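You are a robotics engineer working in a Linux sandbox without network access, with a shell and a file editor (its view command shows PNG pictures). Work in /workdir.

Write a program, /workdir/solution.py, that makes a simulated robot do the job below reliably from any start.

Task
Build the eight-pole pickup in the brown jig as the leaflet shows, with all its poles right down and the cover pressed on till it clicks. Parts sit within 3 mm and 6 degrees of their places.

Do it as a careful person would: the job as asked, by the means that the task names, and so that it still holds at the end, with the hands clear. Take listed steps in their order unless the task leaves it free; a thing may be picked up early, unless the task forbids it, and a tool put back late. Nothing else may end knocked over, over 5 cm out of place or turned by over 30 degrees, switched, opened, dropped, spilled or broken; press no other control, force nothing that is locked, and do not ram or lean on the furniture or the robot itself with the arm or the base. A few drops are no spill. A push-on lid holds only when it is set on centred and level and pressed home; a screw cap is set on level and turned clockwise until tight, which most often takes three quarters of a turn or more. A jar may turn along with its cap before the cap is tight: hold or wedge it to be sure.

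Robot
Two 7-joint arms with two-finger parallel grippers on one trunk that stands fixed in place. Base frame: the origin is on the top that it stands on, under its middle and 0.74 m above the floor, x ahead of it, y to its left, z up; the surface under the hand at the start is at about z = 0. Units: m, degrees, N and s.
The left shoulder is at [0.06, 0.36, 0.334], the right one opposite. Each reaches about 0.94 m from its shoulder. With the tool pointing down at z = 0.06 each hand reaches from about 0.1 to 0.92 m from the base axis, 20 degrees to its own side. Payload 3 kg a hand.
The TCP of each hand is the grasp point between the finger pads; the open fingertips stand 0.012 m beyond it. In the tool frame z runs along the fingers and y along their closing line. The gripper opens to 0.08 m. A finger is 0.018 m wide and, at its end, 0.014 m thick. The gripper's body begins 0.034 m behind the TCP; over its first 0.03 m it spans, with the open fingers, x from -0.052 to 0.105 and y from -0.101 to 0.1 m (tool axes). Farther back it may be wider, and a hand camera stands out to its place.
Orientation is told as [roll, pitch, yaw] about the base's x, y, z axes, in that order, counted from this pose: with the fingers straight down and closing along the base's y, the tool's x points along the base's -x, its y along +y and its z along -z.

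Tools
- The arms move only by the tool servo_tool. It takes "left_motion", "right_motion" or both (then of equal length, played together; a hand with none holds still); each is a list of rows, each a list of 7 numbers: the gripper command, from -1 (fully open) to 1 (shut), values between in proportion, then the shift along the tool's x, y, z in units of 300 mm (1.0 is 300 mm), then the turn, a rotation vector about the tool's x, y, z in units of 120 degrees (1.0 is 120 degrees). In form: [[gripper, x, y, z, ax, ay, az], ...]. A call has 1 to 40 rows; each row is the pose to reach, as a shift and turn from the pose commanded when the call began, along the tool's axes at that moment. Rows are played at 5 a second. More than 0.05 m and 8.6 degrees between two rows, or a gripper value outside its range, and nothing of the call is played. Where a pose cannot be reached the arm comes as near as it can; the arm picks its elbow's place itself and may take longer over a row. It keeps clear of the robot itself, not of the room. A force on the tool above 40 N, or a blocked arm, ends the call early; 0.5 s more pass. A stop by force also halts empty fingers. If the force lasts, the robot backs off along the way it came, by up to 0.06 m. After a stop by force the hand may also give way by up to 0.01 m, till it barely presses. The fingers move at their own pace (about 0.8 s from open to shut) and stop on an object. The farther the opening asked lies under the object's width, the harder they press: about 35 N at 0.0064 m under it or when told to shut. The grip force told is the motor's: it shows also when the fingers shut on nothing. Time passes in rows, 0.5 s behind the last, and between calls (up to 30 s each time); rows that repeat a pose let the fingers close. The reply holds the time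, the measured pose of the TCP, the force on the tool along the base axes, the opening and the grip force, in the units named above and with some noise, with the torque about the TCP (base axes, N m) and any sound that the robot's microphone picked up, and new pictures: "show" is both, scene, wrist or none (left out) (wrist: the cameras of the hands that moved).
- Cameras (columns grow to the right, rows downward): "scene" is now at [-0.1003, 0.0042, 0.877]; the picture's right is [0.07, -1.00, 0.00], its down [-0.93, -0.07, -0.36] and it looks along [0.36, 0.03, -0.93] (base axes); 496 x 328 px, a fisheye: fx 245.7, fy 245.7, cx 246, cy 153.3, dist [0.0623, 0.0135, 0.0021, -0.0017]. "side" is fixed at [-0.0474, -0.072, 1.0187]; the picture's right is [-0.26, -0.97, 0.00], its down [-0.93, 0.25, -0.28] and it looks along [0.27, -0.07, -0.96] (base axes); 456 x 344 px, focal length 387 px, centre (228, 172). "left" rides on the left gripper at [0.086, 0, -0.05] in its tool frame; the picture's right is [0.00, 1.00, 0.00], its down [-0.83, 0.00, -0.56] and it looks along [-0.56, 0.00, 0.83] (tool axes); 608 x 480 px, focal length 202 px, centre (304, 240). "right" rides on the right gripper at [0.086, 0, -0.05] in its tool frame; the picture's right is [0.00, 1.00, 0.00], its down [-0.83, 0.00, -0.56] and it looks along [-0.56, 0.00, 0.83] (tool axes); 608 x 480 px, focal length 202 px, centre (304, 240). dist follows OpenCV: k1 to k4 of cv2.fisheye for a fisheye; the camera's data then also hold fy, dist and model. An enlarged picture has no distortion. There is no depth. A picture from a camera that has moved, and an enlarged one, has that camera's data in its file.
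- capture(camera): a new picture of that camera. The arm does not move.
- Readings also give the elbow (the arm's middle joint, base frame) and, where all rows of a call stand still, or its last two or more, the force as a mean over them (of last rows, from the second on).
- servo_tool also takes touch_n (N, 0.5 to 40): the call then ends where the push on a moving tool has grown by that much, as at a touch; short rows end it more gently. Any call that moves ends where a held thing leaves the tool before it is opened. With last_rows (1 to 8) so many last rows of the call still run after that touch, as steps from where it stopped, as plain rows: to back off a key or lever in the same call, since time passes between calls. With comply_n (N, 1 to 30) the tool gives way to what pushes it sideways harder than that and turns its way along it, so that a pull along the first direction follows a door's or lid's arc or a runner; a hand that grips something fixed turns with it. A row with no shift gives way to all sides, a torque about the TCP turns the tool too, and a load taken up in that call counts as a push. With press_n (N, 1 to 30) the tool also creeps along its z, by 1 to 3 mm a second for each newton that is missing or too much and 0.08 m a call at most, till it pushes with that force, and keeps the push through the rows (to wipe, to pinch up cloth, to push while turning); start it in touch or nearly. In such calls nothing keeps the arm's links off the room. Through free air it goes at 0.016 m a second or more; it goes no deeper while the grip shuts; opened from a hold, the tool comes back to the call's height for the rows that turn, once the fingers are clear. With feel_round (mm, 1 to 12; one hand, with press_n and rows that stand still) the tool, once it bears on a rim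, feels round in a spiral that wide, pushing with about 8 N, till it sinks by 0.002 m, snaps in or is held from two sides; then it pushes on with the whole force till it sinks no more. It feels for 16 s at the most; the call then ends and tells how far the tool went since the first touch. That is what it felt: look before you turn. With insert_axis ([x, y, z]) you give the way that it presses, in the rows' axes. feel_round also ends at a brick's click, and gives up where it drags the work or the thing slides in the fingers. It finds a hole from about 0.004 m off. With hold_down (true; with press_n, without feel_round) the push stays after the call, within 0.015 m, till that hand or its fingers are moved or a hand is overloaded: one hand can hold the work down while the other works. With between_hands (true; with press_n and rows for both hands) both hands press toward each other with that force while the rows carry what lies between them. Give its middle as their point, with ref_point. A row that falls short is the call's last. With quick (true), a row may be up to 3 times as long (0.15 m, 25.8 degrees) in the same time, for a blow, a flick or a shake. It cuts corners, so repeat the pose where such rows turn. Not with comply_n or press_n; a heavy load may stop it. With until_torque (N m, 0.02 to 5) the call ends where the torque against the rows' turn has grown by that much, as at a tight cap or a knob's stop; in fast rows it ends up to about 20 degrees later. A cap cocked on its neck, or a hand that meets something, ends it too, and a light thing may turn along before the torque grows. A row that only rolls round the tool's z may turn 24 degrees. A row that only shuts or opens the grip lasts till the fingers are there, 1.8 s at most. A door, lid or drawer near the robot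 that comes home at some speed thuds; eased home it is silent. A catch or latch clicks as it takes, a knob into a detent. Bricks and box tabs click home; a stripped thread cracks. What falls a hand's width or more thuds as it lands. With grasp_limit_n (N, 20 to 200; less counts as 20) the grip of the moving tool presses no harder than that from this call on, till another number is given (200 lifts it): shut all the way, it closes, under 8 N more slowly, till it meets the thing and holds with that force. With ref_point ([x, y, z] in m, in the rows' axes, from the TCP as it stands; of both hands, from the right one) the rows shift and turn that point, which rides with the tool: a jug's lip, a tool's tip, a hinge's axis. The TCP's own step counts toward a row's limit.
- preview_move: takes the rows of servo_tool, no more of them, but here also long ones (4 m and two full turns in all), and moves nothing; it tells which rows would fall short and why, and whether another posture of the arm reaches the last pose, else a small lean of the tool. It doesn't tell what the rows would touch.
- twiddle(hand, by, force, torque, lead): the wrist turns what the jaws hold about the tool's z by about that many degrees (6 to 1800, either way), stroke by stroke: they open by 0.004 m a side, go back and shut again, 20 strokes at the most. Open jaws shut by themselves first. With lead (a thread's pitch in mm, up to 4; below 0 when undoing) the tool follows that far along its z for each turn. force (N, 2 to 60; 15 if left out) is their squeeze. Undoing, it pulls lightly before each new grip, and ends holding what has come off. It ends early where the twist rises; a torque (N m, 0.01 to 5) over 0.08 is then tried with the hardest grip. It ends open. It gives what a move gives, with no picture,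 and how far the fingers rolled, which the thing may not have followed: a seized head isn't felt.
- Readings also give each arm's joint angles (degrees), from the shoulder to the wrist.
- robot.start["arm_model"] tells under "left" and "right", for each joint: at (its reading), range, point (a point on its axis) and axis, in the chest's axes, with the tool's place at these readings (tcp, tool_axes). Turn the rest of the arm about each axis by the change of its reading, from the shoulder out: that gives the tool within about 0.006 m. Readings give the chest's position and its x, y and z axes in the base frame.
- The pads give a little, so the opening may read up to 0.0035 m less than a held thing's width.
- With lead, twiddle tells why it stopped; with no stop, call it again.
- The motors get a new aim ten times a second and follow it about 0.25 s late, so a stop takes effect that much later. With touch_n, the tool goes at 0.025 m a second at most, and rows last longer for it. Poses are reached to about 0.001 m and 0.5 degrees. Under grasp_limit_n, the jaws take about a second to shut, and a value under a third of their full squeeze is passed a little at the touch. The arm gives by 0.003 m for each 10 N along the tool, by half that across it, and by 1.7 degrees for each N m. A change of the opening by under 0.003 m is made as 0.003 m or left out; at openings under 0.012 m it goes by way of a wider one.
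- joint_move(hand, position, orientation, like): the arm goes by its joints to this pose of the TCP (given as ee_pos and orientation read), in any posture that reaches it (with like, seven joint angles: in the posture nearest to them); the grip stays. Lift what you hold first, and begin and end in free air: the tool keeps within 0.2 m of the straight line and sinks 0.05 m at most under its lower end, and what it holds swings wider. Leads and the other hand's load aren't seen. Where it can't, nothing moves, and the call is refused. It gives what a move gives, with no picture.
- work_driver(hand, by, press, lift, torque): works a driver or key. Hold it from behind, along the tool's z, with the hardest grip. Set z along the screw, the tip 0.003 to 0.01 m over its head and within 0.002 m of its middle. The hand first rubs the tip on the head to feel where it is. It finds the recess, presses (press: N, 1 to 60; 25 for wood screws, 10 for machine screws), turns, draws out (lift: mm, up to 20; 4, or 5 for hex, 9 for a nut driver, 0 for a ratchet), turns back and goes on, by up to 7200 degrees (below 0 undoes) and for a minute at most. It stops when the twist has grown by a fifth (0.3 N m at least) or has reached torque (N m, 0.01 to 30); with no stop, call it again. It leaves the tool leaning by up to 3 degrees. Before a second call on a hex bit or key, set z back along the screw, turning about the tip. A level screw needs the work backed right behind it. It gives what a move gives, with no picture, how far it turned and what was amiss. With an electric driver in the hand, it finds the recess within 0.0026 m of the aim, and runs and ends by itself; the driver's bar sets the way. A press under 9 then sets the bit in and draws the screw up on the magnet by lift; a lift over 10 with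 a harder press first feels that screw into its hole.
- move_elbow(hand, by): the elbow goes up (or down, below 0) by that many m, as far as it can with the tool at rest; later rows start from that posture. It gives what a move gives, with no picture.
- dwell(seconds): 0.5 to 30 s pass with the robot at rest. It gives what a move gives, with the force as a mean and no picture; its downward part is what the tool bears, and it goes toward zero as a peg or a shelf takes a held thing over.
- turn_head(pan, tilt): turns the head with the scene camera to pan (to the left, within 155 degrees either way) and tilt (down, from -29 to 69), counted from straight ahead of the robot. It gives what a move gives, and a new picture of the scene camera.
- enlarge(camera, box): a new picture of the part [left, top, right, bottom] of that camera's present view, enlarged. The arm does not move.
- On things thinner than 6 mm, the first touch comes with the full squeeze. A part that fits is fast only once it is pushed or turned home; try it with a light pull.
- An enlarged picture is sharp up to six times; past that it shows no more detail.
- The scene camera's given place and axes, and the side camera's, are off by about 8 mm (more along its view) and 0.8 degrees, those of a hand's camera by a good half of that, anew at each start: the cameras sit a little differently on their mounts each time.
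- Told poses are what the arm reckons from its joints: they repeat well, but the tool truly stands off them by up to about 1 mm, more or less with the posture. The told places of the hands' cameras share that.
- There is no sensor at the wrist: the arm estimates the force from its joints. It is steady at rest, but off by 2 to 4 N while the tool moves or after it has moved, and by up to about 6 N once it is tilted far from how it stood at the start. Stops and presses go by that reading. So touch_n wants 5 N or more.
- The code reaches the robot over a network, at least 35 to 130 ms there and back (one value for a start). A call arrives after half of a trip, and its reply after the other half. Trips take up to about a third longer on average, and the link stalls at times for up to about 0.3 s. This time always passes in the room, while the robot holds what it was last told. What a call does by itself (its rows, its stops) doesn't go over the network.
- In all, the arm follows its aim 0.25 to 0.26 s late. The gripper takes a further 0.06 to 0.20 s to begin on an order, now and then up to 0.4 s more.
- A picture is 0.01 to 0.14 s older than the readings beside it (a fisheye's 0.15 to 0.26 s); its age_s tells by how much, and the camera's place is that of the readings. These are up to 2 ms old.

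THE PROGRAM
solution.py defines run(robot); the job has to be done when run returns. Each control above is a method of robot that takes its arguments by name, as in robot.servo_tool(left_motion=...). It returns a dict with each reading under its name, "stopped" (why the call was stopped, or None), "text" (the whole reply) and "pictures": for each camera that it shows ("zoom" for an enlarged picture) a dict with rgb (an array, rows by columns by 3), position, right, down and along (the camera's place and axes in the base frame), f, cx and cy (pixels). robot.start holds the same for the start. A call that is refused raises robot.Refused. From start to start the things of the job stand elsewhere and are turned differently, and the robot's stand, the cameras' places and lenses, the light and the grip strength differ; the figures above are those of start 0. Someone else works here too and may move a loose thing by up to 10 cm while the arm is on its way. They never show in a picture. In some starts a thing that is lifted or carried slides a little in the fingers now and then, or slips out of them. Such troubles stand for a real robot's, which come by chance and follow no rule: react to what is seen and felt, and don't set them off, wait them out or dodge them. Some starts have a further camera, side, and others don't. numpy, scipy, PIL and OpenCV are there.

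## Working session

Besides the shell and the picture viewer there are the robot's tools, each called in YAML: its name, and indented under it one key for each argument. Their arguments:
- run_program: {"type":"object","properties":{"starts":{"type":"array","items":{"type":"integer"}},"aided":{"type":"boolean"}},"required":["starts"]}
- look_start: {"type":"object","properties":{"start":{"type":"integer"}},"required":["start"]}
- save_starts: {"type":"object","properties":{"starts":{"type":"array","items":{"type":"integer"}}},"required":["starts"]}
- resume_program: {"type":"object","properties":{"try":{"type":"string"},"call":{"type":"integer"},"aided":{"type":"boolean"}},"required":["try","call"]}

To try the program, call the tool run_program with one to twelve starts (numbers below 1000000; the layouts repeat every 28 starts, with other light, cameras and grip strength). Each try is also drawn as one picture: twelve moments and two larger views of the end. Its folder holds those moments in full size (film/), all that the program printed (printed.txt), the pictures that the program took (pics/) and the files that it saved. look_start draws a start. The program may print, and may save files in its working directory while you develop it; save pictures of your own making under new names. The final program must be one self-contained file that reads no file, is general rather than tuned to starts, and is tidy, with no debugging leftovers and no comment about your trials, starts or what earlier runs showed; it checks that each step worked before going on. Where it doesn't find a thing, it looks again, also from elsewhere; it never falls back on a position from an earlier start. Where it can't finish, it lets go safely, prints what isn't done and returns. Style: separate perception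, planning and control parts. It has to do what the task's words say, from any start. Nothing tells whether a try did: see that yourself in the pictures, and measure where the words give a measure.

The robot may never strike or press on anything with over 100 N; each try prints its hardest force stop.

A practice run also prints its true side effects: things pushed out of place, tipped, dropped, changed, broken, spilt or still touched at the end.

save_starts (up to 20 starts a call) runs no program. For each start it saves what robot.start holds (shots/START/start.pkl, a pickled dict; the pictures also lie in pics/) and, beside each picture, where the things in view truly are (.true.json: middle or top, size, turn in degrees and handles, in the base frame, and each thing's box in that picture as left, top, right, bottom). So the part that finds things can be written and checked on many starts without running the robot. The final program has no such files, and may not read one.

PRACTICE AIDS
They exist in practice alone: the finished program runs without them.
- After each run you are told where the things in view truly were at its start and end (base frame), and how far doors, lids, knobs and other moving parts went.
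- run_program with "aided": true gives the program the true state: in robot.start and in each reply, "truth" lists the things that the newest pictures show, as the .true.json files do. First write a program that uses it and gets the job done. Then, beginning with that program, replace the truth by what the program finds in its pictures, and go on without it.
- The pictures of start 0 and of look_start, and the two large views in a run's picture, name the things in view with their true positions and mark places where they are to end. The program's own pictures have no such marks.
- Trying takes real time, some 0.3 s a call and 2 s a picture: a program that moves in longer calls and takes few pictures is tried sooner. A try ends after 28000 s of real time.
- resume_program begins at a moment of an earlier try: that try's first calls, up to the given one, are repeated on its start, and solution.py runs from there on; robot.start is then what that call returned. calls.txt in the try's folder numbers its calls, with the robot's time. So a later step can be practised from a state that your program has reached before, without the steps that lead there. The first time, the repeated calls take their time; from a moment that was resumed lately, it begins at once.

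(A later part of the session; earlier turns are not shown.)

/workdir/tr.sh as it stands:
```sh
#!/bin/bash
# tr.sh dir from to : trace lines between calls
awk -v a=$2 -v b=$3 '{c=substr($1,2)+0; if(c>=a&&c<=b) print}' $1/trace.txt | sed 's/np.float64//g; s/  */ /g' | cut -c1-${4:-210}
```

```bash
cd /workdir; cat src/80_task.py
```

```text
# =============================================================================
# The task
# =============================================================================

LOOKOUTS = {"right": ((380, -560, HIGH_UP, 0, 26), (300, -380, HIGH_UP, 0, 18)),
            "left": ((370, -220, HIGH_UP, 0, 26), (250, -40, HIGH_UP, 0, 12))}
LOOKOUT_SHIFTS = ((0, 0, 0, 0, 0), (-40, 55, 0, 0, 0), (-30, -30, 0, 0, 0))
NARROW_SURVEY = [(x, y, 0) for x in (35, 495) for y in (-700, 60)], (3, 2)
BROAD_SURVEY = [(x, y, 0) for x in (-70, 530) for y in (-780, 140)], (4, 3)
COVER_TWISTS = (0.0, 1.1, -1.1, 2.2, -2.2)
MOST_SETBACKS, MOST_MOVES = 30, 200


class Job:
    """Puts the parts in one by one, in the leaflet's order."""

    def __init__(self, robot):
        self.robot, self.bench = robot, Bench()
        self.arms = {hand: Arm(robot, hand) for hand in HANDS}
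        self.planner = Planner(self.bench, self.arms)
        self.pilot = Pilot(self.arms, self.planner.reach, self.bench)
        self.grip, self.surveys, self.misfit = None, 0, False

    def build(self):
        """Works till all is done or nothing more helps."""
        must_look, setbacks, moves = True, 0, 0
        while self.bench.left_to_do() and setbacks < MOST_SETBACKS and moves < MOST_MOVES:
            shape, moves = self.bench.left_to_do()[0], moves + 1
            try:
                if must_look or not any(thing.shape is shape for thing in self.bench.loose):
                    self.survey()
                must_look = False
                self.advance(shape)
            except (Setback, self.robot.Refused) as setback:
                print(f"Setback: {setback}.")
                must_look, setbacks = must_look or type(setback) is not Setback, setbacks + 1

    def survey(self):
        """Looks over the bench with both hands; when it is repeated, more broadly and from other places."""
        shift, extent = LOOKOUT_SHIFTS[self.surveys % len(LOOKOUT_SHIFTS)], BROAD_SURVEY if self.surveys else NARROW_SURVEY
        close, wide, self.surveys = [], [], self.surveys + 1
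        for hand, stations in LOOKOUTS.items():
            arm = self.pilot.engage(hand)
            self.pilot.rise(arm)
            for station in stations:
                if self.pilot.hop(arm, tool_pose(*np.add(station, shift))) and (arm.calibrated or arm.calibrate()):
                    wide.append(arm.overview())
                    close.append(arm.mosaic(*extent))
        if not close or not self.bench.read_survey(close, wide):
            raise Lost("the jig does not show")

    def advance(self, shape):
        """Makes one move towards getting a part of this kind into its seat."""
        for seat, thing in itertools.product(self.bench.open_seats(shape), self.bench.loose):
            if seat.holds(thing) and not self.misfit:
                self.bench.loose.remove(thing)
                return self.confirm(seat, nearest_likeness(shape, seat.pose, thing.pose))
        move = self.planner.next_move(shape)
        if move is None:
            self.planner.forget_refusals()
            self.bench.doubted, self.misfit = [], False
            raise Lost(f"no {shape.name} is found where it can be taken")
        arm = self.pilot.engage(move.hand)
        self.planner.hand = move.hand
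        if all(self.pilot.can_reach(arm, stance.tool, stance.posture) for stance in (move.start, move.end)):
            self.approach(arm, move)
            return self.drag(arm, move) if move.drags else self.transfer(arm, move)
        return None

    def transfer(self, arm, move):
        """Takes a part and sets it into its seat, or down elsewhere."""
        try:
            self.take(arm, move)
            self.carry(arm, move)
            if not move.seat:
                return self.set_down(arm, move)
            pose = self.insert(arm, move)
        except (Setback, self.robot.Refused):
            self.empty_hand(arm, move)
            raise
        return self.confirm(move.seat, pose, arm)

    # ------------------------------------------------------------------------- looking closely

    def look_at(self, arm, thing, shift=4.0, turn=3.0, focus=None, view=None, hidden_by=()):
        """Finds a thing again near its last place; False if it is in view and not there."""
        view = view or arm.look_at(bounds_of(thing, shift + 3))
        screens = [*self.bench.screens(thing), *hidden_by]
        looks = Thing(self.bench.looks_of(thing), thing.pose)
        if share_seen(looks, view, screens) < 0.15:
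            return True
        fit = sighting(looks, view, screens, shift, turn, focus)
        if fit.support > 0.3:
            self.bench.move(thing, fit.pose)
        return fit.support > 0.3

    def look_at_seat(self, arm, seat, part):
        """Finds the jig and then what the part goes onto; gives the close view of both."""
        mouth = seat.pose[:3, 3] + HANDLING[seat.shape].mouth * UP
        if not self.look_at(arm, self.bench.jig, focus=mouth, hidden_by=[part.hull]):
            raise Lost("the jig is not where it was")
        view = arm.look_at(np.vstack([bounds_of(part), bounds_of(Thing(seat.shape, seat.pose), 10.0)]))
        mouth = seat.pose[:3, 3] + HANDLING[seat.shape].mouth * UP
        if seat.mate is not self.bench.jig:
            self.look_at(arm, seat.mate, 2.0, 1.5, mouth, view, [part.hull])
        return view

    # ------------------------------------------------------------------------- taking and setting down

    def approach(self, arm, move):
        """Hovers over the part and fits the grasp to what shows from there."""
        thing, start = move.thing, move.start
        self.planner.tried.append(start.tool)
        arm.asked_opening = start.opening
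        self.pilot.travel(arm, start.tool, start.posture)
        thing.pose = planned = start.tool @ inverse(move.hold)
        for other in [thing, *self.bench.near_hand(start.tool, start.opening, thing)]:
            if not self.look_at(arm, other, 7.0 if other.has_fallen else 4.0):
                self.bench.doubted.append(other)
                raise Lost(f"the {other.shape.name} is not where it was")
        start.tool = nearest_likeness(thing.shape, thing.pose, planned) @ move.hold
        if (gap_between(planned @ move.hold, start.tool)[1] > 12
                or Room(self.bench, [thing]).spare(start.tool, start.opening, rise=25.0) < -0.6):
            raise Setback(f"the {thing.shape.name} has to be taken in another way")

    def take(self, arm, move):
        thing, tool = move.thing, move.start.tool
        arm.align(hovering(tool, thing.hull.high[2] + 4), 0.7)
        blocked, width = arm.lower(tool, 8.0) > 1.5, width_in(thing.shape, move.hold)
        if blocked or not min(thing.shape.size[1], width) - 3.5 < arm.grasp() < width + 1.5:
            self.bench.doubted.append(thing)
            raise Lost(f"the fingers do not get hold of the {thing.shape.name}")
        self.bench.loose.remove(thing)
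        centred = arm.pose @ inverse(move.hold)
        thing.pose = raised(centred, (tool @ inverse(move.hold))[2, 3] - centred[2, 3])
        self.grip, self.misfit = Grip(thing, arm.pose), False
        for each in self.arms.values():
            each.heard_click = False
        if move.seat:
            self.grip.measure(arm.pose, arm.look_at(bounds_of(thing)), self.bench.screens(thing))

    def carry(self, arm, move):
        self.pilot.lift(arm, self.grip.load)
        self.pilot.travel(arm, move.end.tool, move.end.posture, self.grip.load)
        self.grip.thing.pose = arm.pose @ self.grip.pose

    def set_down(self, arm, move):
        """Lowers the part till it touches the bench, lets go and checks how it has come to rest."""
        thing = self.grip.thing
        arm.lower(raised(move.end.tool, 4.0))
        arm.lower(raised(move.end.tool, -5.0), stride=1.5)
        self.let_go(arm, max(move.end.opening, arm.opening + 5))
        thing.pose = move.goal
        self.bench.loose.append(thing)
        if not self.look_at(arm, thing, 9.0, 6.0):
            raise Lost(f"the {thing.shape.name} has not stayed where it was set down")

    def let_go(self, arm, opening):
        released = [Thing(self.grip.thing.shape, arm.pose @ self.grip.pose)] if self.grip else []
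        self.grip = None
        arm.set_opening(opening)
        self.pilot.lift(arm, over=released)

    def empty_hand(self, arm, move):
        """After a setback: a part that is still held is set down on the open bench."""
        for place in itertools.islice(self.planner.places_for(move, self.grip), 4) if self.grip else ():
            if arm.grasp() < 4:
                break
            try:
                self.carry(arm, place)
                return self.set_down(arm, place)
            except Setback:
                if not self.grip:
                    raise
        self.release(arm)

    def release(self, arm):
        """Lets go of whatever is still held as low as it can, and backs off upwards.

        Shut fingers open only a little, as they might else wedge in a part that lies under them.
        """
        if self.grip and arm.opening > 4:
            with contextlib.suppress(Lost):
                arm.lower(raised(arm.aim, -lowest_point(arm.aim, self.grip.load)))
        self.let_go(arm, arm.asked_opening or arm.opening + 5)
        arm.follow([raised(arm.aim, 25)])

    def drag(self, arm, move):
        """Draws a part along the bench under the fingertips."""
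        thing, goal = move.thing, move.goal
        arm.lower(raised(move.start.tool, -3.0))
        arm.press(8.0, [raised(move.end.tool, arm.aim[2, 3] - move.end.tool[2, 3])])
        self.pilot.lift(arm)
        distance, angle = gap_between(thing.pose, goal)
        start = thing.pose
        for share in (0.8, 0.25):
            thing.pose = blend(start, goal, share)
            if self.look_at(arm, thing, 5 + 0.3 * distance, 5 + 0.3 * angle):
                return
        raise Lost(f"the {thing.shape.name} has not followed the fingers")

    # ------------------------------------------------------------------------- building

    def insert(self, arm, move):
        """Sets the held part into its seat and lets go; gives the pose that it should have."""
        seat, grip, handling = move.seat, self.grip, HANDLING[move.seat.shape]
        thing, turn = grip.thing, motion(rz=yaw_of(inverse(seat.pose) @ move.goal))
        for twist in COVER_TWISTS if thing.shape is COVER else (0, 0, 0):
            view = self.look_at_seat(arm, seat, thing)
            if not grip.follow_slide(arm.pose, view, self.bench.screens(thing)):
                raise Setback(f"the {thing.shape.name} does not show in the fingers")
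            tool = seat.pose @ turn @ motion(rz=twist) @ inverse(grip.pose)
            lift, opening = lowest_release(Room(self.bench), thing.shape, tool)
            if lift is None:
                raise Setback(f"the {thing.shape.name} is held so that it cannot be set in")
            arm.align(raised(tool, handling.mouth + 2.5), 0.3, thing.shape.size[0] / 2)
            entered = self.enter(arm, thing.shape, tool, lift)
            if entered and thing.shape is COVER:
                self.press_home(arm)
            if self.has_clicked() if thing.shape is COVER else entered:
                break
            self.pilot.lift(arm, grip.load)
            thing.pose = arm.pose @ grip.pose
        else:
            raise Setback(f"the {thing.shape.name} does not go in")
        self.let_go(arm, opening)
        return seat.pose @ turn

    def confirm(self, seat, pose, arm=None):
        """Counts a part as built once it is seen right down, or the cover once it has clicked; else works it in."""
        thing, turn = Thing(seat.shape, pose, mate=seat.mate), inverse(seat.pose) @ pose
        self.misfit = True
        arm = arm or self.hover_over(seat)[0]
        for attempt in range(4):
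            thing.pose = seat.pose @ turn
            if self.has_clicked() if thing.shape is COVER else self.sits(arm, seat, thing):
                self.misfit = False
                return self.bench.built.append(thing)
            if attempt < 3:
                arm = self.settle(seat, yaw_of(inverse(seat.pose @ turn) @ thing.pose), 2.0 + attempt)
        raise Lost(f"the {thing.shape.name} does not sit right")

    def hover_over(self, seat):
        """Goes to where the fingertips can be put on the part in this seat; gives the arm and that stance."""
        presses = self.planner.presses(Thing(seat.shape, seat.pose), Room(self.bench))
        if not presses:
            raise Lost(f"the {seat.shape.name} cannot be reached in its seat")
        _, self.planner.hand, _, stance = presses[0]
        arm = self.pilot.engage(self.planner.hand)
        arm.asked_opening = seat.shape.size[1] + 15
        self.pilot.travel(arm, stance.tool, stance.posture, over=[Thing(seat.shape, raised(seat.pose, 10))])
        return arm, stance

    def settle(self, seat, skew, radius):
        """Presses on a part that lies high, turns it straight and works it round in a small circle."""
        arm, stance = self.hover_over(seat)
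        arm.set_opening(stance.opening)
        arm.lower(raised(stance.tool, -2.0))
        straight = seat.pose @ motion(rz=-skew) @ inverse(seat.pose) @ arm.aim
        circle = [shifted(straight, (*point, 0)) for point in radius * ring(1.0, pieces=12)]
        arm.press(6.0, [straight, straight, *circle, circle[0], straight])
        if seat.shape is COVER:
            self.press_home(arm)
        self.pilot.lift(arm, over=[Thing(seat.shape, raised(seat.pose, 4))])
        arm.set_opening(seat.shape.size[1] + 15)
        return arm

    def enter(self, arm, shape, tool, lift):
        """Lowers the part into its seat, feeling round for it if it comes down on the rim."""
        low_enough = lift + min(2.8 if shape is COVER else 1.5, (HANDLING[shape].mouth - lift) / 2 + 0.4)
        arm.lower(raised(tool, lift if shape is POLE else lift - 4))
        if arm.pose[2, 3] - tool[2, 3] > low_enough:
            arm.press(10.0, feel_round=3)
        return arm.pose[2, 3] - tool[2, 3] <= low_enough

    def press_home(self, arm):
        """Presses harder and harder until the click is heard."""
        for force in (16.0, 16.0, 23.0, 23.0, 30.0, 30.0):
            arm.press_straight(force)
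            if self.has_clicked():
                return
        arm.follow([raised(arm.aim, -2.0)], stride=1, rest=3)

    def has_clicked(self):
        return any(arm.heard_click for arm in self.arms.values())

    def sits(self, arm, seat, thing):
        turn = inverse(seat.pose) @ thing.pose
        view = self.look_at_seat(arm, seat, thing)
        thing.pose = seat.pose @ turn
        thing.pose, right_down = seated_pose(thing, view, self.bench.screens(thing))
        return right_down

    def finish(self):
        """Takes the hands clear and tells what is left undone."""
        left = self.bench.left_to_do()
        print("Not put in: " + ", ".join(shape.name for shape in left) if left else "The pickup is built.")
        if self.grip:
            self.release(self.arms[self.planner.hand])
        for arm in self.arms.values():
            with contextlib.suppress(Setback, self.robot.Refused):
                self.pilot.rise(arm)


def run(robot):
    job = Job(robot)
    try:
        job.build()
    finally:
        job.finish()
```

```bash
cd /workdir; ./tr.sh runs/031_start149 183 196 260
```

```text
[183] l follow t=207 [ 314.4 -187.3 54.5 -89.6 -0.1 0. ] err [-0.3 -0.3 -0.21] F [ 0.2 0.9 -1.7] w 29.1 
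[184] sighting jig sup 0.60 n 369 moved [0.33 0.09 0.01 0. 0. 0.03] f 489
[185] sighting baseplate sup 0.76 n 160 moved [-0.49 0.12 0.57 0. -0. 0. ] f 634
[185] seated_fit coil sup 0.54 n 296 moved [ 0.51 0.49 0.29 -0.08 0.05 0.23] f 634
[185] SITS coil True rel [ 0.9 0.49 -0. ]
[185] MOVE coil ('left', 'coil', 'drag', 0.0, '[ 262. -254. 24. -161. -0. 0.]', 36.0, '[ 274. -275. 24. -161. -0. 0.]')
[187] l follow t=212 [ 262.4 -254.3 54.3 -161.1 0.1 -0.3] err [ 0.24 -0.27 -0.2 ] F [ 0.3 1.4 -0.2] w 36.3 
[187] arrived q [ 46. 45. 28. 102. -31. 41. -71.] planned [ 72. 44. 0. 103. -0. 33. -89.] clear [67.]
[188] sighting coil sup 0.52 n 297 moved [ 0.22 0.05 0.08 -0. 0. -0.15] f 692
[189] l follow t=215 [ 262.6 -254.6 24.7 -161. -0. 0.1] err [ 0.62 -0.74 3.7 ] F [ 1.3 0.4 -0.1] w 36.0 {'touch_n': 6.0} NO stopped in row 10 (left hand): the force on the tool changed by as much as was asked; the commanded pose now l 
[190] l follow t=216 [ 262.5 -254.6 24.7 -161. -0. 0.1] err [ 0.52 -0.74 3.7 ] F [ 1.8 1.2 -0.2] w 36.3 {'touch_n': 6.0} NO stopped in row 2 (left hand): the force on the tool changed by as much as was asked; the commanded pose now li 
[191] l follow t=218 [ 272.3 -271.6 24.5 -161. -0. 0.1] err [-1.86 3.22 -0.2 ] F [0.3 1.2 0.9] w 36.3 {'press_n': 8.0} NO stopped in row 9 (left hand): the force on the tool passed its limit at 40 N (the readings are from after the {'stops so far': '1, the har
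[192] l follow t=219 [ 272.7 -271.8 54.5 -161. -0. 0.2] err [ 0.42 -0.25 -0.04] F [-0.3 0.1 -0.4] w 36.3 {'stops so far': '1, the hardest at 40 N'}
[193] sighting coil sup 0.64 n 294 moved [ 2.49 0.22 0.04 -0. -0. -0.11] f 557
[193] MOVE coil ('left', 'coil', 'seat', 1.5, '[ 277. -287. 19. -71. -0. 0.]', (33.5), '[ 338. -216. 48. -90. -0. -0.]')
[195] l follow t=224 [ 276.7 -287.2 54.4 -70.9 0. -0.1] err [-0.48 0.07 -0.1 ] F [-0.7 0.8 -0.3] w 33.2 {'stops so far': '1, the hardest at 40 N'}
[195] arrived q [ 61. 46. 12. 94. -13. 42. 8.] planned [73. 49. -2. 93. 3. 38. -1.] clear [29.]
[196] sighting coil sup 0.70 n 288 moved [-0. 0.33 0.25 0. 0. 0.18] f 607
```

```bash
cd /workdir; cat src/60_planning.py
```

```text
COLUMNS = (((60, 360, 0), (60, 360, 333), 0), ((60, -360, 0), (60, -360, 333), 0), ((0, 0, 0), (-130, 0, 850), 25))
RIGHT_HOUSING = np.array([(71, -434, 333), (49, -286, 333)], float)
HAND_POINTS = np.vstack([*(BODY_SOLIDS[0].corners * (1, share, 1) for share in (1, 0.5, 0)),
                         BODY_SOLIDS[1].corners, BODY_SOLIDS[2].corners, [(0, 0, -130), (0, 0, -207), (0, 0, -250)]])
HAND_BERTH = np.r_[np.full(len(HAND_POINTS) - 11, 99.0), np.full(8, 104.0), np.full(3, 120.0)]
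FOREARM_BERTH, HOUSING_BERTH = 183.0, 110.0
HEADROOM = 52.0
DOUBTFUL, HOPELESS = 25.0, -12.0


class Reach:
    """Which postures of one arm keep clear of the robot itself and of the leaflets."""

    def __init__(self, linkage, bench):
        self.linkage, self.bench = linkage, bench
        self.refused, self._known = [], {}

    def clearance(self, joints):
        """Millimetres to spare in each of these postures, and the height of its elbow."""
        places, tools = self.linkage.skeleton(joints)
        hand = HAND_POINTS @ tools[:, :3, :3].transpose(0, 2, 1) + tools[:, None, :3, 3]
        elbow, wrist = places[:, 3], places[:, 5]
        forearm = wrist[:, None] + np.array([0, 0.15, 0.3, 0.6, 1.0])[:, None] * (elbow - wrist)[:, None]
        spare = [forearm[..., 2] - 125, elbow[:, 2:] - 200]
        for foot, top, slimmer in COLUMNS:
            axis = np.array(foot, float), np.array(top, float)
            spare.append(distance_to_segment(hand, *axis) - HAND_BERTH + slimmer)
            spare.append(distance_to_segment(forearm, *axis) - FOREARM_BERTH + 2 * slimmer)
        if self.linkage.shoulder[1] > 0:
            spare.append(distance_to_segment(hand[:, -2:], *RIGHT_HOUSING) - HOUSING_BERTH)
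        spare += [leaflet.hull.distance(forearm) - 100 for leaflet in self.bench.leaflets]
        return np.hstack(spare).min(axis=1), elbow[:, 2]

    def options(self, tool):
        """The clear postures that reach this pose, and how awkward each is."""
        joints = self.linkage.postures(tool)
        joints = joints[(self.linkage.slack(joints) > 4) & (joints[:, 3] > 37)]
        if not len(joints):
            return joints, np.zeros(0)
        spare, elbow = self.clearance(joints)
        shortages = np.stack([20 - self.linkage.slack(joints), 55 - joints[:, 3], 20 - spare, (420 - elbow) / 8])
        strain = ((shortages.clip(0) / 12) ** 2).sum(axis=0) + ((joints[:, [2, 4]] / 70) ** 2).sum(axis=1)
        return joints[spare > HOPELESS], (strain + 0.4 * (3 - spare).clip(0))[spare > HOPELESS]

    def near(self, tool, joints):
        """The clear posture for this pose that is the best to go to from the given one, or None."""
        options, strain = self.options(tool)
        return options[np.argmin(np.linalg.norm(options - joints, axis=1) / 15 + strain)] if len(options) else None

    def plain_turn(self, tool, joints):
        """The change of yaw on the way from this posture to the pose; None if the arm has to be rearranged."""
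        goal = self.near(tool, joints)
        if goal is None or np.abs(goal - joints)[[2, 4]].max() > 60 or min(goal[5], joints[5]) < 8:
            return None
        poses = self.linkage.skeleton(np.linspace(joints, goal, 20))[1]
        return wrapped(np.diff([station_of(pose)[3] for pose in poses])).sum()

    def best(self, tool):
        """The least strain and its posture for working at this pose and just above it."""
        key = tuple(station_of(tool).round())
        if key not in self._known:
            self._known[key] = np.inf, None
            low, low_strain = self.options(tool)
            high, high_strain = self.options(raised(tool, HEADROOM)) if len(low) else (low, low_strain)
            if len(high):
                change = np.linalg.norm(low[:, None] - high, axis=2)
                strain = np.maximum(low_strain[:, None], high_strain) + ((change - 15).clip(0) / 10) ** 2
                if strain.min() < 18:
                    self._known[key] = strain.min(), low[strain.min(axis=1).argmin()]
        strain, posture = self._known[key]
        for other, spare in self.refused if posture is not None else ():
            if np.all(np.array(gap_between(tool, other)) < (25, 12)) and self.spare(posture) < spare + 3:
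                return np.inf, None
        return strain, posture

    def spare(self, posture):
        return min(self.clearance(posture)[0][0], DOUBTFUL)

    def refuse(self, tool, posture):
        """Rules out this pose and those near it that leave the arm no more room."""
        self.refused.append((tool, self.spare(posture)))


# ----------------------------------------------------------------------------- room for the hand

FOOT_OUTLINE = [(x, side * y) for side in (-1, 1) for x, y in ((73, 12), (62, 38), (10, 90), (-15, 98), (-150, 98))]
ARM_FEET = [Solid.prism(FOOT_OUTLINE, 0, 140).placed(motion(60, y)) for y in (-360, 360)]
CRUISING_HEIGHT = 40.0
FINGER_MARGIN, BODY_MARGIN = 1.0, 3.0


def way_up(tool):
    """The way out of a grasp: as near to straight up as the faces of the jaws allow."""
    return unit(UP - tool[2, 1] * tool[:3, 1])


class Room:
    """The solids that a hand has to keep clear of."""

    def __init__(self, bench, without=()):
        self.solids = [TRUNK, *ARM_FEET, *bench.guitar, *bench.jig.solids,
                       *(LEAFLET.hull.placed(leaflet.pose @ motion(-5)) for leaflet in bench.leaflets),
                       *(thing.hull for thing in bench.fixtures)]
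        for thing in bench.built + bench.loose:
            if thing not in without:
                self.solids += thing.solids if thing.shape is BASEPLATE else [thing.hull]
        self.lows = np.array([solid.low for solid in self.solids])
        self.highs = np.array([solid.high for solid in self.solids])
        self._admitted = {}

    def gap(self, solid, enough):
        """The distance to the nearest solid, if it is less than enough."""
        near = np.flatnonzero((np.maximum(self.lows - solid.high, solid.low - self.highs) < enough).all(axis=1))
        return min([enough, *(solid.separation(self.solids[k]) for k in near)])

    def spare(self, tool, opening, load=(), rise=0.0, enough=0.0):
        """Millimetres to spare beyond the margins, for a hand that may rise so far from here."""
        fingers, spare = finger_solids(round(opening, 1)), enough
        for solid, margin in [*((solid, FINGER_MARGIN) for solid in [*fingers, *load]),
                              *((solid, BODY_MARGIN) for solid in BODY_SOLIDS)]:
            solid = solid.placed(tool).swept(rise * way_up(tool)) if rise else solid.placed(tool)
            spare = min(self.gap(solid, spare + margin), solid.low[2]) - margin
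            if spare < min(enough, 0):
                break
        return spare

    def admits(self, tool, opening, rise=25.0):
        key = (tool.tobytes(), opening, rise)
        if key not in self._admitted:
            self._admitted[key] = self.spare(tool, opening, rise=rise) >= 0
        return self._admitted[key]


def lowest_point(tool, load=()):
    return min(solid.placed(tool).low[2] for solid in [*finger_solids(20.0), *BODY_SOLIDS[:3], *load])


def passing_height(bench, *others):
    """The height at which a hand and its load pass over the parts, loose or built."""
    return max([CRUISING_HEIGHT, *(thing.hull.high[2] + 9 for thing in [*bench.built, *bench.loose, *others])])


def hovering(tool, floor, load=()):
    """The lowest pose on the way up from this one at which the hand and its load are over that floor."""
    way = way_up(tool)
    return shifted(tool, way / way[2] * max(0.0, floor - lowest_point(tool, load)))


# ----------------------------------------------------------------------------- routes

def between(start, end, stride=20.0, turn=10.0):
    """Poses from one station to another, the last included."""
    count = int(max(np.linalg.norm(end[:3] - start[:3]) / stride, np.abs(end[3:] - start[3:]).max() / turn)) + 1
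    return [tool_pose(*(start + (end - start) * (k + 1) / count)) for k in range(count)]


def is_free(room, poses, opening, load):
    """Whether the hand keeps its distance along the way, or at least as much as it has at the ends."""
    ends = (poses[0], poses[-1])
    wanted = min(room.spare(pose, opening, load, enough=6.0) for pose in ends) - 0.5
    floor = min(CRUISING_HEIGHT, *(lowest_point(pose, load) for pose in ends)) - 3
    return all(lowest_point(pose, load) > floor and room.spare(pose, opening, load, enough=6.0) >= wanted
               for pose in poses[1:-1])


def servo_routes(room, start, goal, turn, opening, load):
    """Paths of the tool that are free, the plainest first; turn is a hint of the change of yaw."""
    first, last = station_of(start), station_of(goal)
    last[3] = first[3] + turn + wrapped(last[3] - first[3] - turn)
    middle = (first + last) / 2
    for extra, via in itertools.product((0, 18, 45, 120), (None, (320, middle[1]), (370, middle[1]), (250, -150))):
        height = min(first[2], last[2]) + extra
        stations = [np.r_[end[:2], max(end[2], height), end[3:]] for end in (first, last)]
        if via is not None:
            stations[1:1] = [np.r_[via, end[2:]] for end in stations]
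        stations = [first, *stations, last]
        legs = [leg for leg in zip(stations, stations[1:]) if np.abs(leg[1] - leg[0]).max() > 0.5]
        if is_free(room, [start, *(pose for leg in legs for pose in between(*leg)), goal], opening, load):
            paths = [between(*leg, 150, 40) for leg in legs]
            yield [pose for path in paths for pose in [*path, path[-1]]][:-2] + [goal]


def joint_routes(room, reach, start, goal, opening, load):
    """Series of postures from one to another that are free, the shortest first."""
    def tool_at(joints):
        return reach.linkage.skeleton(joints)[1]

    def above(joints):
        tool = tool_at(joints)[0]
        outward = unit((tool[:3, 3] - reach.linkage.shoulder) * (1, 1, 0))
        lifted = (reach.near(shifted(tool, shift), joints) for shift in (90 * UP, 90 * UP + 70 * outward, 260 * UP))
        return [None, *(posture for posture in lifted if posture is not None)]

    hubs = [None]
    for place in ((300, 0.6 * reach.linkage.shoulder[1], 400), (330, 1.3 * reach.linkage.shoulder[1], 400)):
        hub = reach.best(tool_pose(*place))[1]
        if hub is not None:
            hubs.append(np.r_[hub[:6], (start[6] + goal[6]) / 2])
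    routes = [np.array([posture for posture in (start, *stops, goal) if posture is not None])
              for stops in itertools.product(above(start), hubs, above(goal))]
    for route in sorted(routes, key=lambda route: np.linalg.norm(np.diff(route, axis=0), axis=1).sum()):
        legs = [np.linspace(a, b, int(np.abs(b - a).max() / 5) + 2) for a, b in zip(route, route[1:])]
        spare = reach.clearance(np.vstack(legs))[0]
        if spare.min() > min(spare[0], 0) - 8 and is_free(room, tool_at(np.vstack(legs)), opening, load):
            yield [posture for leg in legs for posture in leg[:0:-12][::-1]]


# ----------------------------------------------------------------------------- moves

@dataclass(frozen=True)
class Handling:
    """How a kind of part is taken, dragged and set in."""
    flank: float     # height of the sides that it is held by
    tips: tuple      # heights of the fingertips over its foot
    offsets: tuple   # places of the grip along it
    back: tuple      # height of the face that the fingertips drag it by, and their opening
    mouth: float     # height over its seat at which it begins to enter
    entry: float     # how far it has to have entered before it is let go

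    @property
    def drop(self):
        """The greatest height over its seat at which it may be let go."""
        return self.mouth - self.entry


HANDLING = {
    BASEPLATE: Handling(8.0, (1.5, 3.8), (0, 5, -5, 15, -15, 25, -25, 34, -34), (2.2, 2.0), 2.85, 2.5),
    MAGNET: Handling(6.0, (3.3,), (0, 8, -8, 16, -16, 23, -23), (6.0, 22.0), 4.7, 1.4),
    COIL: Handling(12.0, (7.0,), (0, 10, -10, 20, -20, 28, -28), (12.0, 36.0), 10.0, 3.5),
    POLE: Handling(24.0, (15.0, 18.5), (0,), (24.0, 0.0), 17.8, 6.0),
    COVER: Handling(16.0, (4.0, 9.0), (0, 10, -10, 20, -20, 32, -32), (16.0, 40.0), 19.5, 19.0),
}


@dataclass
class Stance:
    """A pose of the tool that is free and in reach."""
    tool: np.ndarray
    opening: float
    cost: float
    posture: np.ndarray


@dataclass
class Move:
    """A part is carried, or dragged, from where the hand meets it to where the hand leaves it."""
    hand: str
    thing: Thing
    hold: np.ndarray
    start: Stance
    end: Stance
    goal: np.ndarray
    cost: float
    seat: Seat = None
    drags: bool = False


def tip_to_tool(pitch):
    """Where the TCP is from the fingers' lowest corner, along and above the bench."""
    sine, cosine = np.sin(np.radians(abs(pitch))), np.cos(np.radians(pitch))
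    return np.sign(pitch) * (FINGERTIP * sine - 9 * cosine), FINGERTIP * cosine + 9 * sine


def width_in(shape, hold):
    """How wide a part is between jaws that are placed so."""
    return np.abs(hold[:3, 1]) @ np.r_[shape.size[:2], HANDLING[shape].flank]


def holds_on(thing, goal):
    """Poses of the tool in the frame of a part that is to go to the goal, each with a cost."""
    if thing.lies:
        return holds_on_lying_pole(not Thing(POLE, goal).lies) + holds_on_leaning_pole(tilt_of(thing.pose))
    handling = HANDLING[thing.shape]
    grounds = [(0.3 * rank, motion(z=tip)) for rank, tip in enumerate(handling.tips)]
    if thing.has_fallen and thing.shape is not POLE:
        grounds += slanted_grounds(thing.shape.size[1], handling.flank)
    return [(cost + ((pitch - 4) / 18) ** 2 + (offset / 18) ** 2,
             ground @ tool_pose(offset, 0, tip_to_tool(pitch)[1], 0, pitch))
            for pitch in (0, 10, -10, 20, -20, 30, -27, 40, -33, 48, 56)
            for offset in handling.offsets for cost, ground in grounds]


def slanted_grounds(width, flank):
    """Planes for the fingertips that are rolled against a flat part and reach just past its upper edges."""
    for roll, overlap in itertools.product((0, 6, -6, 12, -12, 20, -20), (6, 3, 1.8)):
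        rolled = motion(z=flank / 2, rx=roll)
        edge = transform(inverse(rolled), [(0, side * width / 2, flank) for side in (-1, 1)])[:, 2].min()
        yield abs(roll) / 8 + (4 / overlap) ** 2, rolled @ motion(z=edge - overlap)


def holds_on_lying_pole(to_stand):
    """Steep holds near one end let a pole be stood up; any hold that spans it will do to lay it elsewhere."""
    def hold(along, skew, pitch, aside=0.0):
        ahead, above = tip_to_tool(pitch)
        return inverse(LYING_POLE) @ motion(along, rz=skew) @ tool_pose(ahead + aside, 0, 0.8 + above, 0, pitch)

    if to_stand:
        return [(cost, hold(8, 180 * (pitch < 0), pitch)) for cost, pitch in ((0, 47), (0.5, 50), (1, 43), (3, -26))]
    pitches = (0, 15, -15, 30, -27)
    across = [((pitch / 18) ** 2 + abs(along) / 8, hold(along, 0, pitch)) for pitch in pitches for along in (0, 6, -6, 10, -10)]
    endwise = [(1.5 + (pitch / 18) ** 2 + abs(aside) / 8, hold(0, 90, pitch, aside))
               for pitch in pitches for aside in ((0, 6.5, -6.5) if abs(pitch) < 20 else (0,))]
    askew = [(4 + (pitch / 18) ** 2 + abs(aside) / 2, hold(0, skew, pitch, aside - tip_to_tool(pitch)[0]))
             for pitch in (0, 10, -10) for skew in (18, -18, 36, -36, 54, -54, 72, -72) for aside in (0, 3, -3)]
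    holds = across + endwise + askew
    return holds + [(cost + 2, inverse(LYING_POLE) @ raised(LYING_POLE @ hold, 1.6)) for cost, hold in holds]


def holds_on_leaning_pole(lean):
    """Holds from above, across the upper half."""
    places = itertools.product((19, 14), (7, 4), (0, 5, -5), (0, 180), (0, 15, -15, 30, -27)) if lean < 78 else ()
    return [(8 / depth + abs(aside) / 5 + (pitch / 18) ** 2,
             motion(z=height, ry=-lean) @ tool_pose(aside, 0, 0, turn, pitch) @ motion(z=depth - FINGERTIP))
            for height, depth, aside, turn, pitch in places]


def likenesses(shape, pose):
    """The poses in which a part is the same as in this one."""
    if Thing(shape, pose).lies:
        return [motion(*transform(pose, (0, 0, 12)), rz=np.degrees(np.arctan2(y, x))) @ motion(ry=np.degrees(np.arccos(z)))
                @ motion(z=-12) for x, y, z in (pose[:3, 2], -pose[:3, 2])]
    return [pose @ motion(rz=turn) for turn in range(0, 360, 15 if shape is POLE else 180)]


def nearest_likeness(shape, pose, other):
    return min(likenesses(shape, pose), key=lambda likeness: gap_between(likeness, other)[1])


def levelled(tool, foot):
    """The tool turned towards upright about a part's foot, as far as the part still rights itself when let go."""
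    yaw, pitch = station_of(tool)[3:5]
    pitch += np.clip(np.clip(pitch, -31, 45) - pitch, -13, 13)
    turned_tool = tool_pose(*foot, yaw, pitch) @ inverse(frame(tool[:3, :3], foot)) @ tool
    return hovering(raised(turned_tool, gap_between(tool, turned_tool)[1] / 12), 1.1)


def lowest_release(room, shape, tool):
    """The least lift over this pose at which the fingers have room to open, and their opening."""
    lifts, openings = np.arange(0, HANDLING[shape].drop + 1.1, 0.5), shape.size[1] + np.array([7.0, 4.5])
    for spare, lift, opening in itertools.product((0.0, -0.8 * FINGER_MARGIN), lifts, openings):
        if room.spare(raised(tool, lift), opening, rise=25.0, enough=spare) >= spare:
            return lift, opening
    return None, None


class Planner:
    """Chooses the next move towards getting a part into its seat."""

    def __init__(self, bench, arms):
        self.bench, self.arms = bench, arms
        self.reach = {hand: Reach(arm.linkage, bench) for hand, arm in arms.items()}
        self.hand, self.tried = "left", []

    def forget_refusals(self):
        for reach in self.reach.values():
            reach.refused.clear()

    def stance(self, hand, tool, room, openings):
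        """The stance with the first of these openings that there is room for, or None."""
        for rank, opening in enumerate(openings):
            if room.admits(tool, opening):
                strain, posture = self.reach[hand].best(tool)
                return None if posture is None else Stance(tool, opening, strain + rank, posture)
        return None

    def releases(self, hand, shape, hold, goal, room, seated):
        """The part's poses and the stances that let it go at the goal, or as high over a seat as it may be."""
        for pose in likenesses(shape, goal):
            tool = raised(pose @ hold, HANDLING[shape].drop) if seated else levelled(pose @ hold, pose[:3, 3])
            stance = self.stance(hand, tool, room, width_in(shape, hold) + np.array([7.0, 4.5]))
            if stance:
                yield pose, stance

    def ways_to_take(self, thing, goal, room, limit):
        """Effort, hand, hold and stances of each way that costs less than the limit; the plainest first."""
        choices = [(cost + 2.5 * (hand != self.hand), hand, hold) for cost, hold in holds_on(thing, goal) for hand in HANDS]
        poses = likenesses(thing.shape, thing.pose)
        for effort, hand, hold in sorted(choices, key=lambda choice: choice[0]):
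            if effort >= limit():
                return
            openings = width_in(thing.shape, hold) + np.array([11.0, 7.0, 4.5])
            stances = [self.stance(hand, pose @ hold, room, openings) for pose in poses]
            stances = [stance for stance in stances if stance and effort + stance.cost < limit()]
            if stances:
                yield effort, hand, hold, stances

    def can_take(self, thing, goal, room, limit):
        return any(self.ways_to_take(thing, goal, room, lambda: limit))

    def transfer(self, thing, goal, room, limit, seat=None):
        """The best way to carry a part to the goal at less than this cost, or None."""
        best = None
        for effort, hand, hold, starts in self.ways_to_take(thing, goal, room, lambda: best.cost if best else limit):
            for (pose, end), start in itertools.product(self.releases(hand, thing.shape, hold, goal, room, bool(seat)), starts):
                way = np.linalg.norm(start.posture - end.posture) + np.linalg.norm(start.posture - self.arms[hand].joints) / 2
                cost = effort + start.cost + end.cost + way / 300 + self.reluctance(start.tool)
                if cost < (best.cost if best else limit):
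                    best = Move(hand, thing, hold, start, end, pose, cost, seat)
        return best

    def reluctance(self, tool):
        """A cost on what has been tried before."""
        return 1.5 * sum(np.all(np.array(gap_between(tool, other)) < (5, 8)) for other in self.tried)

    def is_handy(self, shape, pose, room):
        """Whether a part that lies so can be taken plainly, with room to spare."""
        tip, opening = HANDLING[shape].tips[0], shape.size[1] + 13
        tools = (pose @ motion(rz=turn) @ tool_pose(offset, 0, tip + tip_to_tool(pitch)[1], 0, pitch)
                 for pitch in (0, 20) for offset in (0, 16, -16) for turn in (0, 180))
        return any(room.admits(tool, opening) and min(self.reach[hand].best(tool)[0] for hand in HANDS) < 5
                   for tool in tools)

    def free_spots(self, thing, origin, room, shunned=()):
        """Poses on the open bench for this part, the roomy ones near the origin first."""
        (_, low), (_, high) = self.bench.area(200)
        spots = [motion(x, y, rz=yaw) for x in range(120, 420, 20) for y in np.arange(low, high, 20)
                 for yaw in ((0,) if thing.shape is POLE else (0, 45, 90, 135))]
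        spine = np.linspace(-0.5, 0.5, 5)[:, None] * (thing.shape.size[0] - thing.shape.size[1], 0, 0) + 3 * UP
        points = np.array([transform(spot, spine) for spot in spots])
        gaps = [solid.distance(points).min(axis=1) for solid in [*room.solids, *shunned]]
        space = np.min(gaps, axis=0) - thing.shape.size[1] / 2
        costs = np.linalg.norm(points[:, 2] - origin, axis=1) / 8 - np.minimum(space, 35)
        return [spots[k] for k in np.argsort(costs) if space[k] > 15]

    def relay(self, thing, seat):
        """A move to a spot from which the part can go into its seat."""
        room, moves = Room(self.bench, [thing]), []
        if not self.can_take(thing, seat.pose, room, 18):
            return None
        for spot in self.free_spots(thing, (thing.place + seat.pose[:3, 3]) / 2, room)[:120:2]:
            onward = self.transfer(Thing(thing.shape, spot), seat.pose, room, 8, seat)
            move = onward and self.transfer(thing, spot, room, min([30, *(move.cost for move in moves)]) - onward.cost)
            if move:
                move.cost += onward.cost
                moves.append(move)
            if len(moves) > 2:
                break
        return moves[-1] if moves else None

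    def set_aside(self, thing, shunned=()):
        """A move that sets a part on its foot on the open bench; a lying pole may first have to be laid elsewhere."""
        room = Room(self.bench, [thing])
        spots = self.free_spots(thing, thing.place, room, shunned)
        handy = (spot for spot in spots[:120:2] if thing.shape is POLE or self.is_handy(thing.shape, spot, room))
        move = self.first_transfer(thing, handy, room)
        if move or not thing.lies:
            return move
        beds = ((spot @ motion(rz=yaw) @ LYING_POLE, spot) for spot in spots[:120:2] for yaw in range(0, 180, 30))
        return self.first_transfer(thing, (bed for bed, spot in beds if self.transfer(Thing(POLE, bed), spot, room, 9)), room)

    def first_transfer(self, thing, goals, room):
        """The best way to one of the first goals that the part can be carried to."""
        moves = []
        for goal in goals:
            if not self.can_take(thing, goal, room, 16):
                break
            move = self.transfer(thing, goal, room, moves[-1].cost if moves else 22)
            moves += [move] if move else moves[-1:]
            if len(moves) > 5:
                break
        return moves[-1] if moves else None

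    def places_for(self, move, grip):
        """Moves that end with a held part on the open bench."""
        shape, hold = grip.thing.shape, inverse(grip.pose)
        room, thing = Room(self.bench), Thing(shape, self.arms[move.hand].pose @ inverse(hold))
        for spot in self.free_spots(thing, thing.place, room)[:120:2]:
            goal = spot @ LYING_POLE if Thing(shape, move.goal).lies else spot
            for pose, end in self.releases(move.hand, shape, hold, goal, room, False):
                if end.cost < 8:
                    yield Move(move.hand, move.thing, hold, move.start, end, pose, end.cost)
                    break

    def presses(self, thing, room):
        """Cost, hand, hold and stance of each way to put the fingertips on a part's back; the best first."""
        (height, opening), found = HANDLING[thing.shape].back, []
        for hand, side, skew, pitch, aside in itertools.product(
                HANDS, (90, -90), (0, 20, -20), (0, -12, 15, -22, 30, -28, 42), (0, 4, -4)):
            along, above = tip_to_tool(pitch)
            hold = motion(rz=side + skew) @ tool_pose(along + aside, 0, height + above, 0, pitch)
            stance = None if skew and aside else self.stance(hand, thing.pose @ hold, room, [opening])
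            if stance:
                effort = 2.5 * (hand != self.hand) + (pitch / 15) ** 2 + abs(aside) / 3 + abs(skew) / 8
                found.append((effort + stance.cost + self.reluctance(stance.tool), hand, hold, stance))
        return sorted(found, key=lambda press: press[0])

    def drag(self, thing, room):
        """A move that draws a part along the bench by its back, to where it can be taken."""
        starts = self.presses(thing, room)[:24] if thing.shape is not POLE and not thing.has_fallen else []
        for poses in self.slides(thing, room) if starts else ():
            for cost, hand, hold, start in starts:
                end = self.stance(hand, poses[-1] @ hold, room, [start.opening])
                if end and all(room.admits(pose @ hold, start.opening, 0) for pose in poses[:-1]):
                    return Move(hand, thing, hold, start, end, poses[-1], cost + end.cost, drags=True)
        return None

    def slides(self, thing, room):
        """Free ways along the bench after most of which the part is handy; the shortest first."""
        steps = [(far * np.cos(way), far * np.sin(way), turn) for far in (14, 24, 36, 50, 66, 84)
                 for way in np.radians(range(0, 360, 30)) for turn in (0, 25, -25, 50, -50, 75, -75)]
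        snug = room.gap(thing.hull, 3.0) - 0.5
        for x, y, turn in sorted(steps, key=lambda step: np.hypot(*step[:2]) + 0.5 * abs(step[2])):
            poses = [shifted(thing.pose @ motion(rz=share * turn), (share * x, share * y, 0))
                     for share in (0.12, 0.25, 0.4, 0.55, 0.75, 1.0)]
            if (all(room.gap(thing.shape.hull.placed(pose), 3.0) >= snug for pose in poses[::-1])
                    and all(self.is_handy(thing.shape, pose, room) for pose in poses[-2:])):
                yield poses

    def unblock(self, thing):
        """A move of a loose neighbour that keeps this part from being taken or dragged."""
        zone = Solid.prism(ring(120, *thing.place[:2]), 0, 60)
        others = [other for other in self.bench.loose if other is not thing and other.hull.separation(zone) < 0]
        others = sorted(others, key=lambda other: other.hull.separation(thing.hull))[:4]
        for group in [*([other] for other in others), others[:2], others] if others else ():
            room = Room(self.bench, [thing, *group])
            if self.can_take(thing, thing.pose, room, 12) or self.drag(thing, room):
                for other in group:
                    move = self.set_aside(other, [zone]) or self.drag(other, Room(self.bench, [other]))
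                    if move:
                        return move
        return None

    def direct(self, things, seats, limit):
        best = None
        for seat in seats:
            for thing in things:
                room = Room(self.bench, [thing])
                best = self.transfer(thing, seat.pose, room, best.cost - 0.7 if best else limit, seat) or best
            if best:
                break
        return best

    def next_move(self, shape):
        """What has fallen onto something is cleared away first; then the part goes in, directly or not."""
        here = self.arms[self.hand].pose[:3, 3]
        loose = sorted(self.bench.loose, key=lambda thing: np.linalg.norm(thing.place - here))
        heaped = sorted((thing for thing in loose if thing.has_fallen and thing.hull.high[2] > 11.5),
                        key=lambda thing: -thing.place[2])
        wanted = [thing for thing in loose if thing.shape is shape]
        seats = [seat for seat in self.bench.open_seats(shape) if not any(map(seat.holds, wanted))]
        ready = [thing for thing in wanted if seats and not thing.has_fallen]

        def moves():
            yield from map(self.set_aside, heaped)
            yield self.direct(ready, seats[:1], 3)
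            yield self.direct(ready, seats[:2], 9)
            for thing in ready:
                yield self.relay(thing, seats[0])
                yield self.drag(thing, Room(self.bench, [thing]))
            yield self.direct(ready, seats, 25)
            yield from (self.set_aside(thing) for thing in wanted if thing.has_fallen and thing not in heaped)
            yield from map(self.unblock, wanted)

        return next(filter(None, moves()), None)
```

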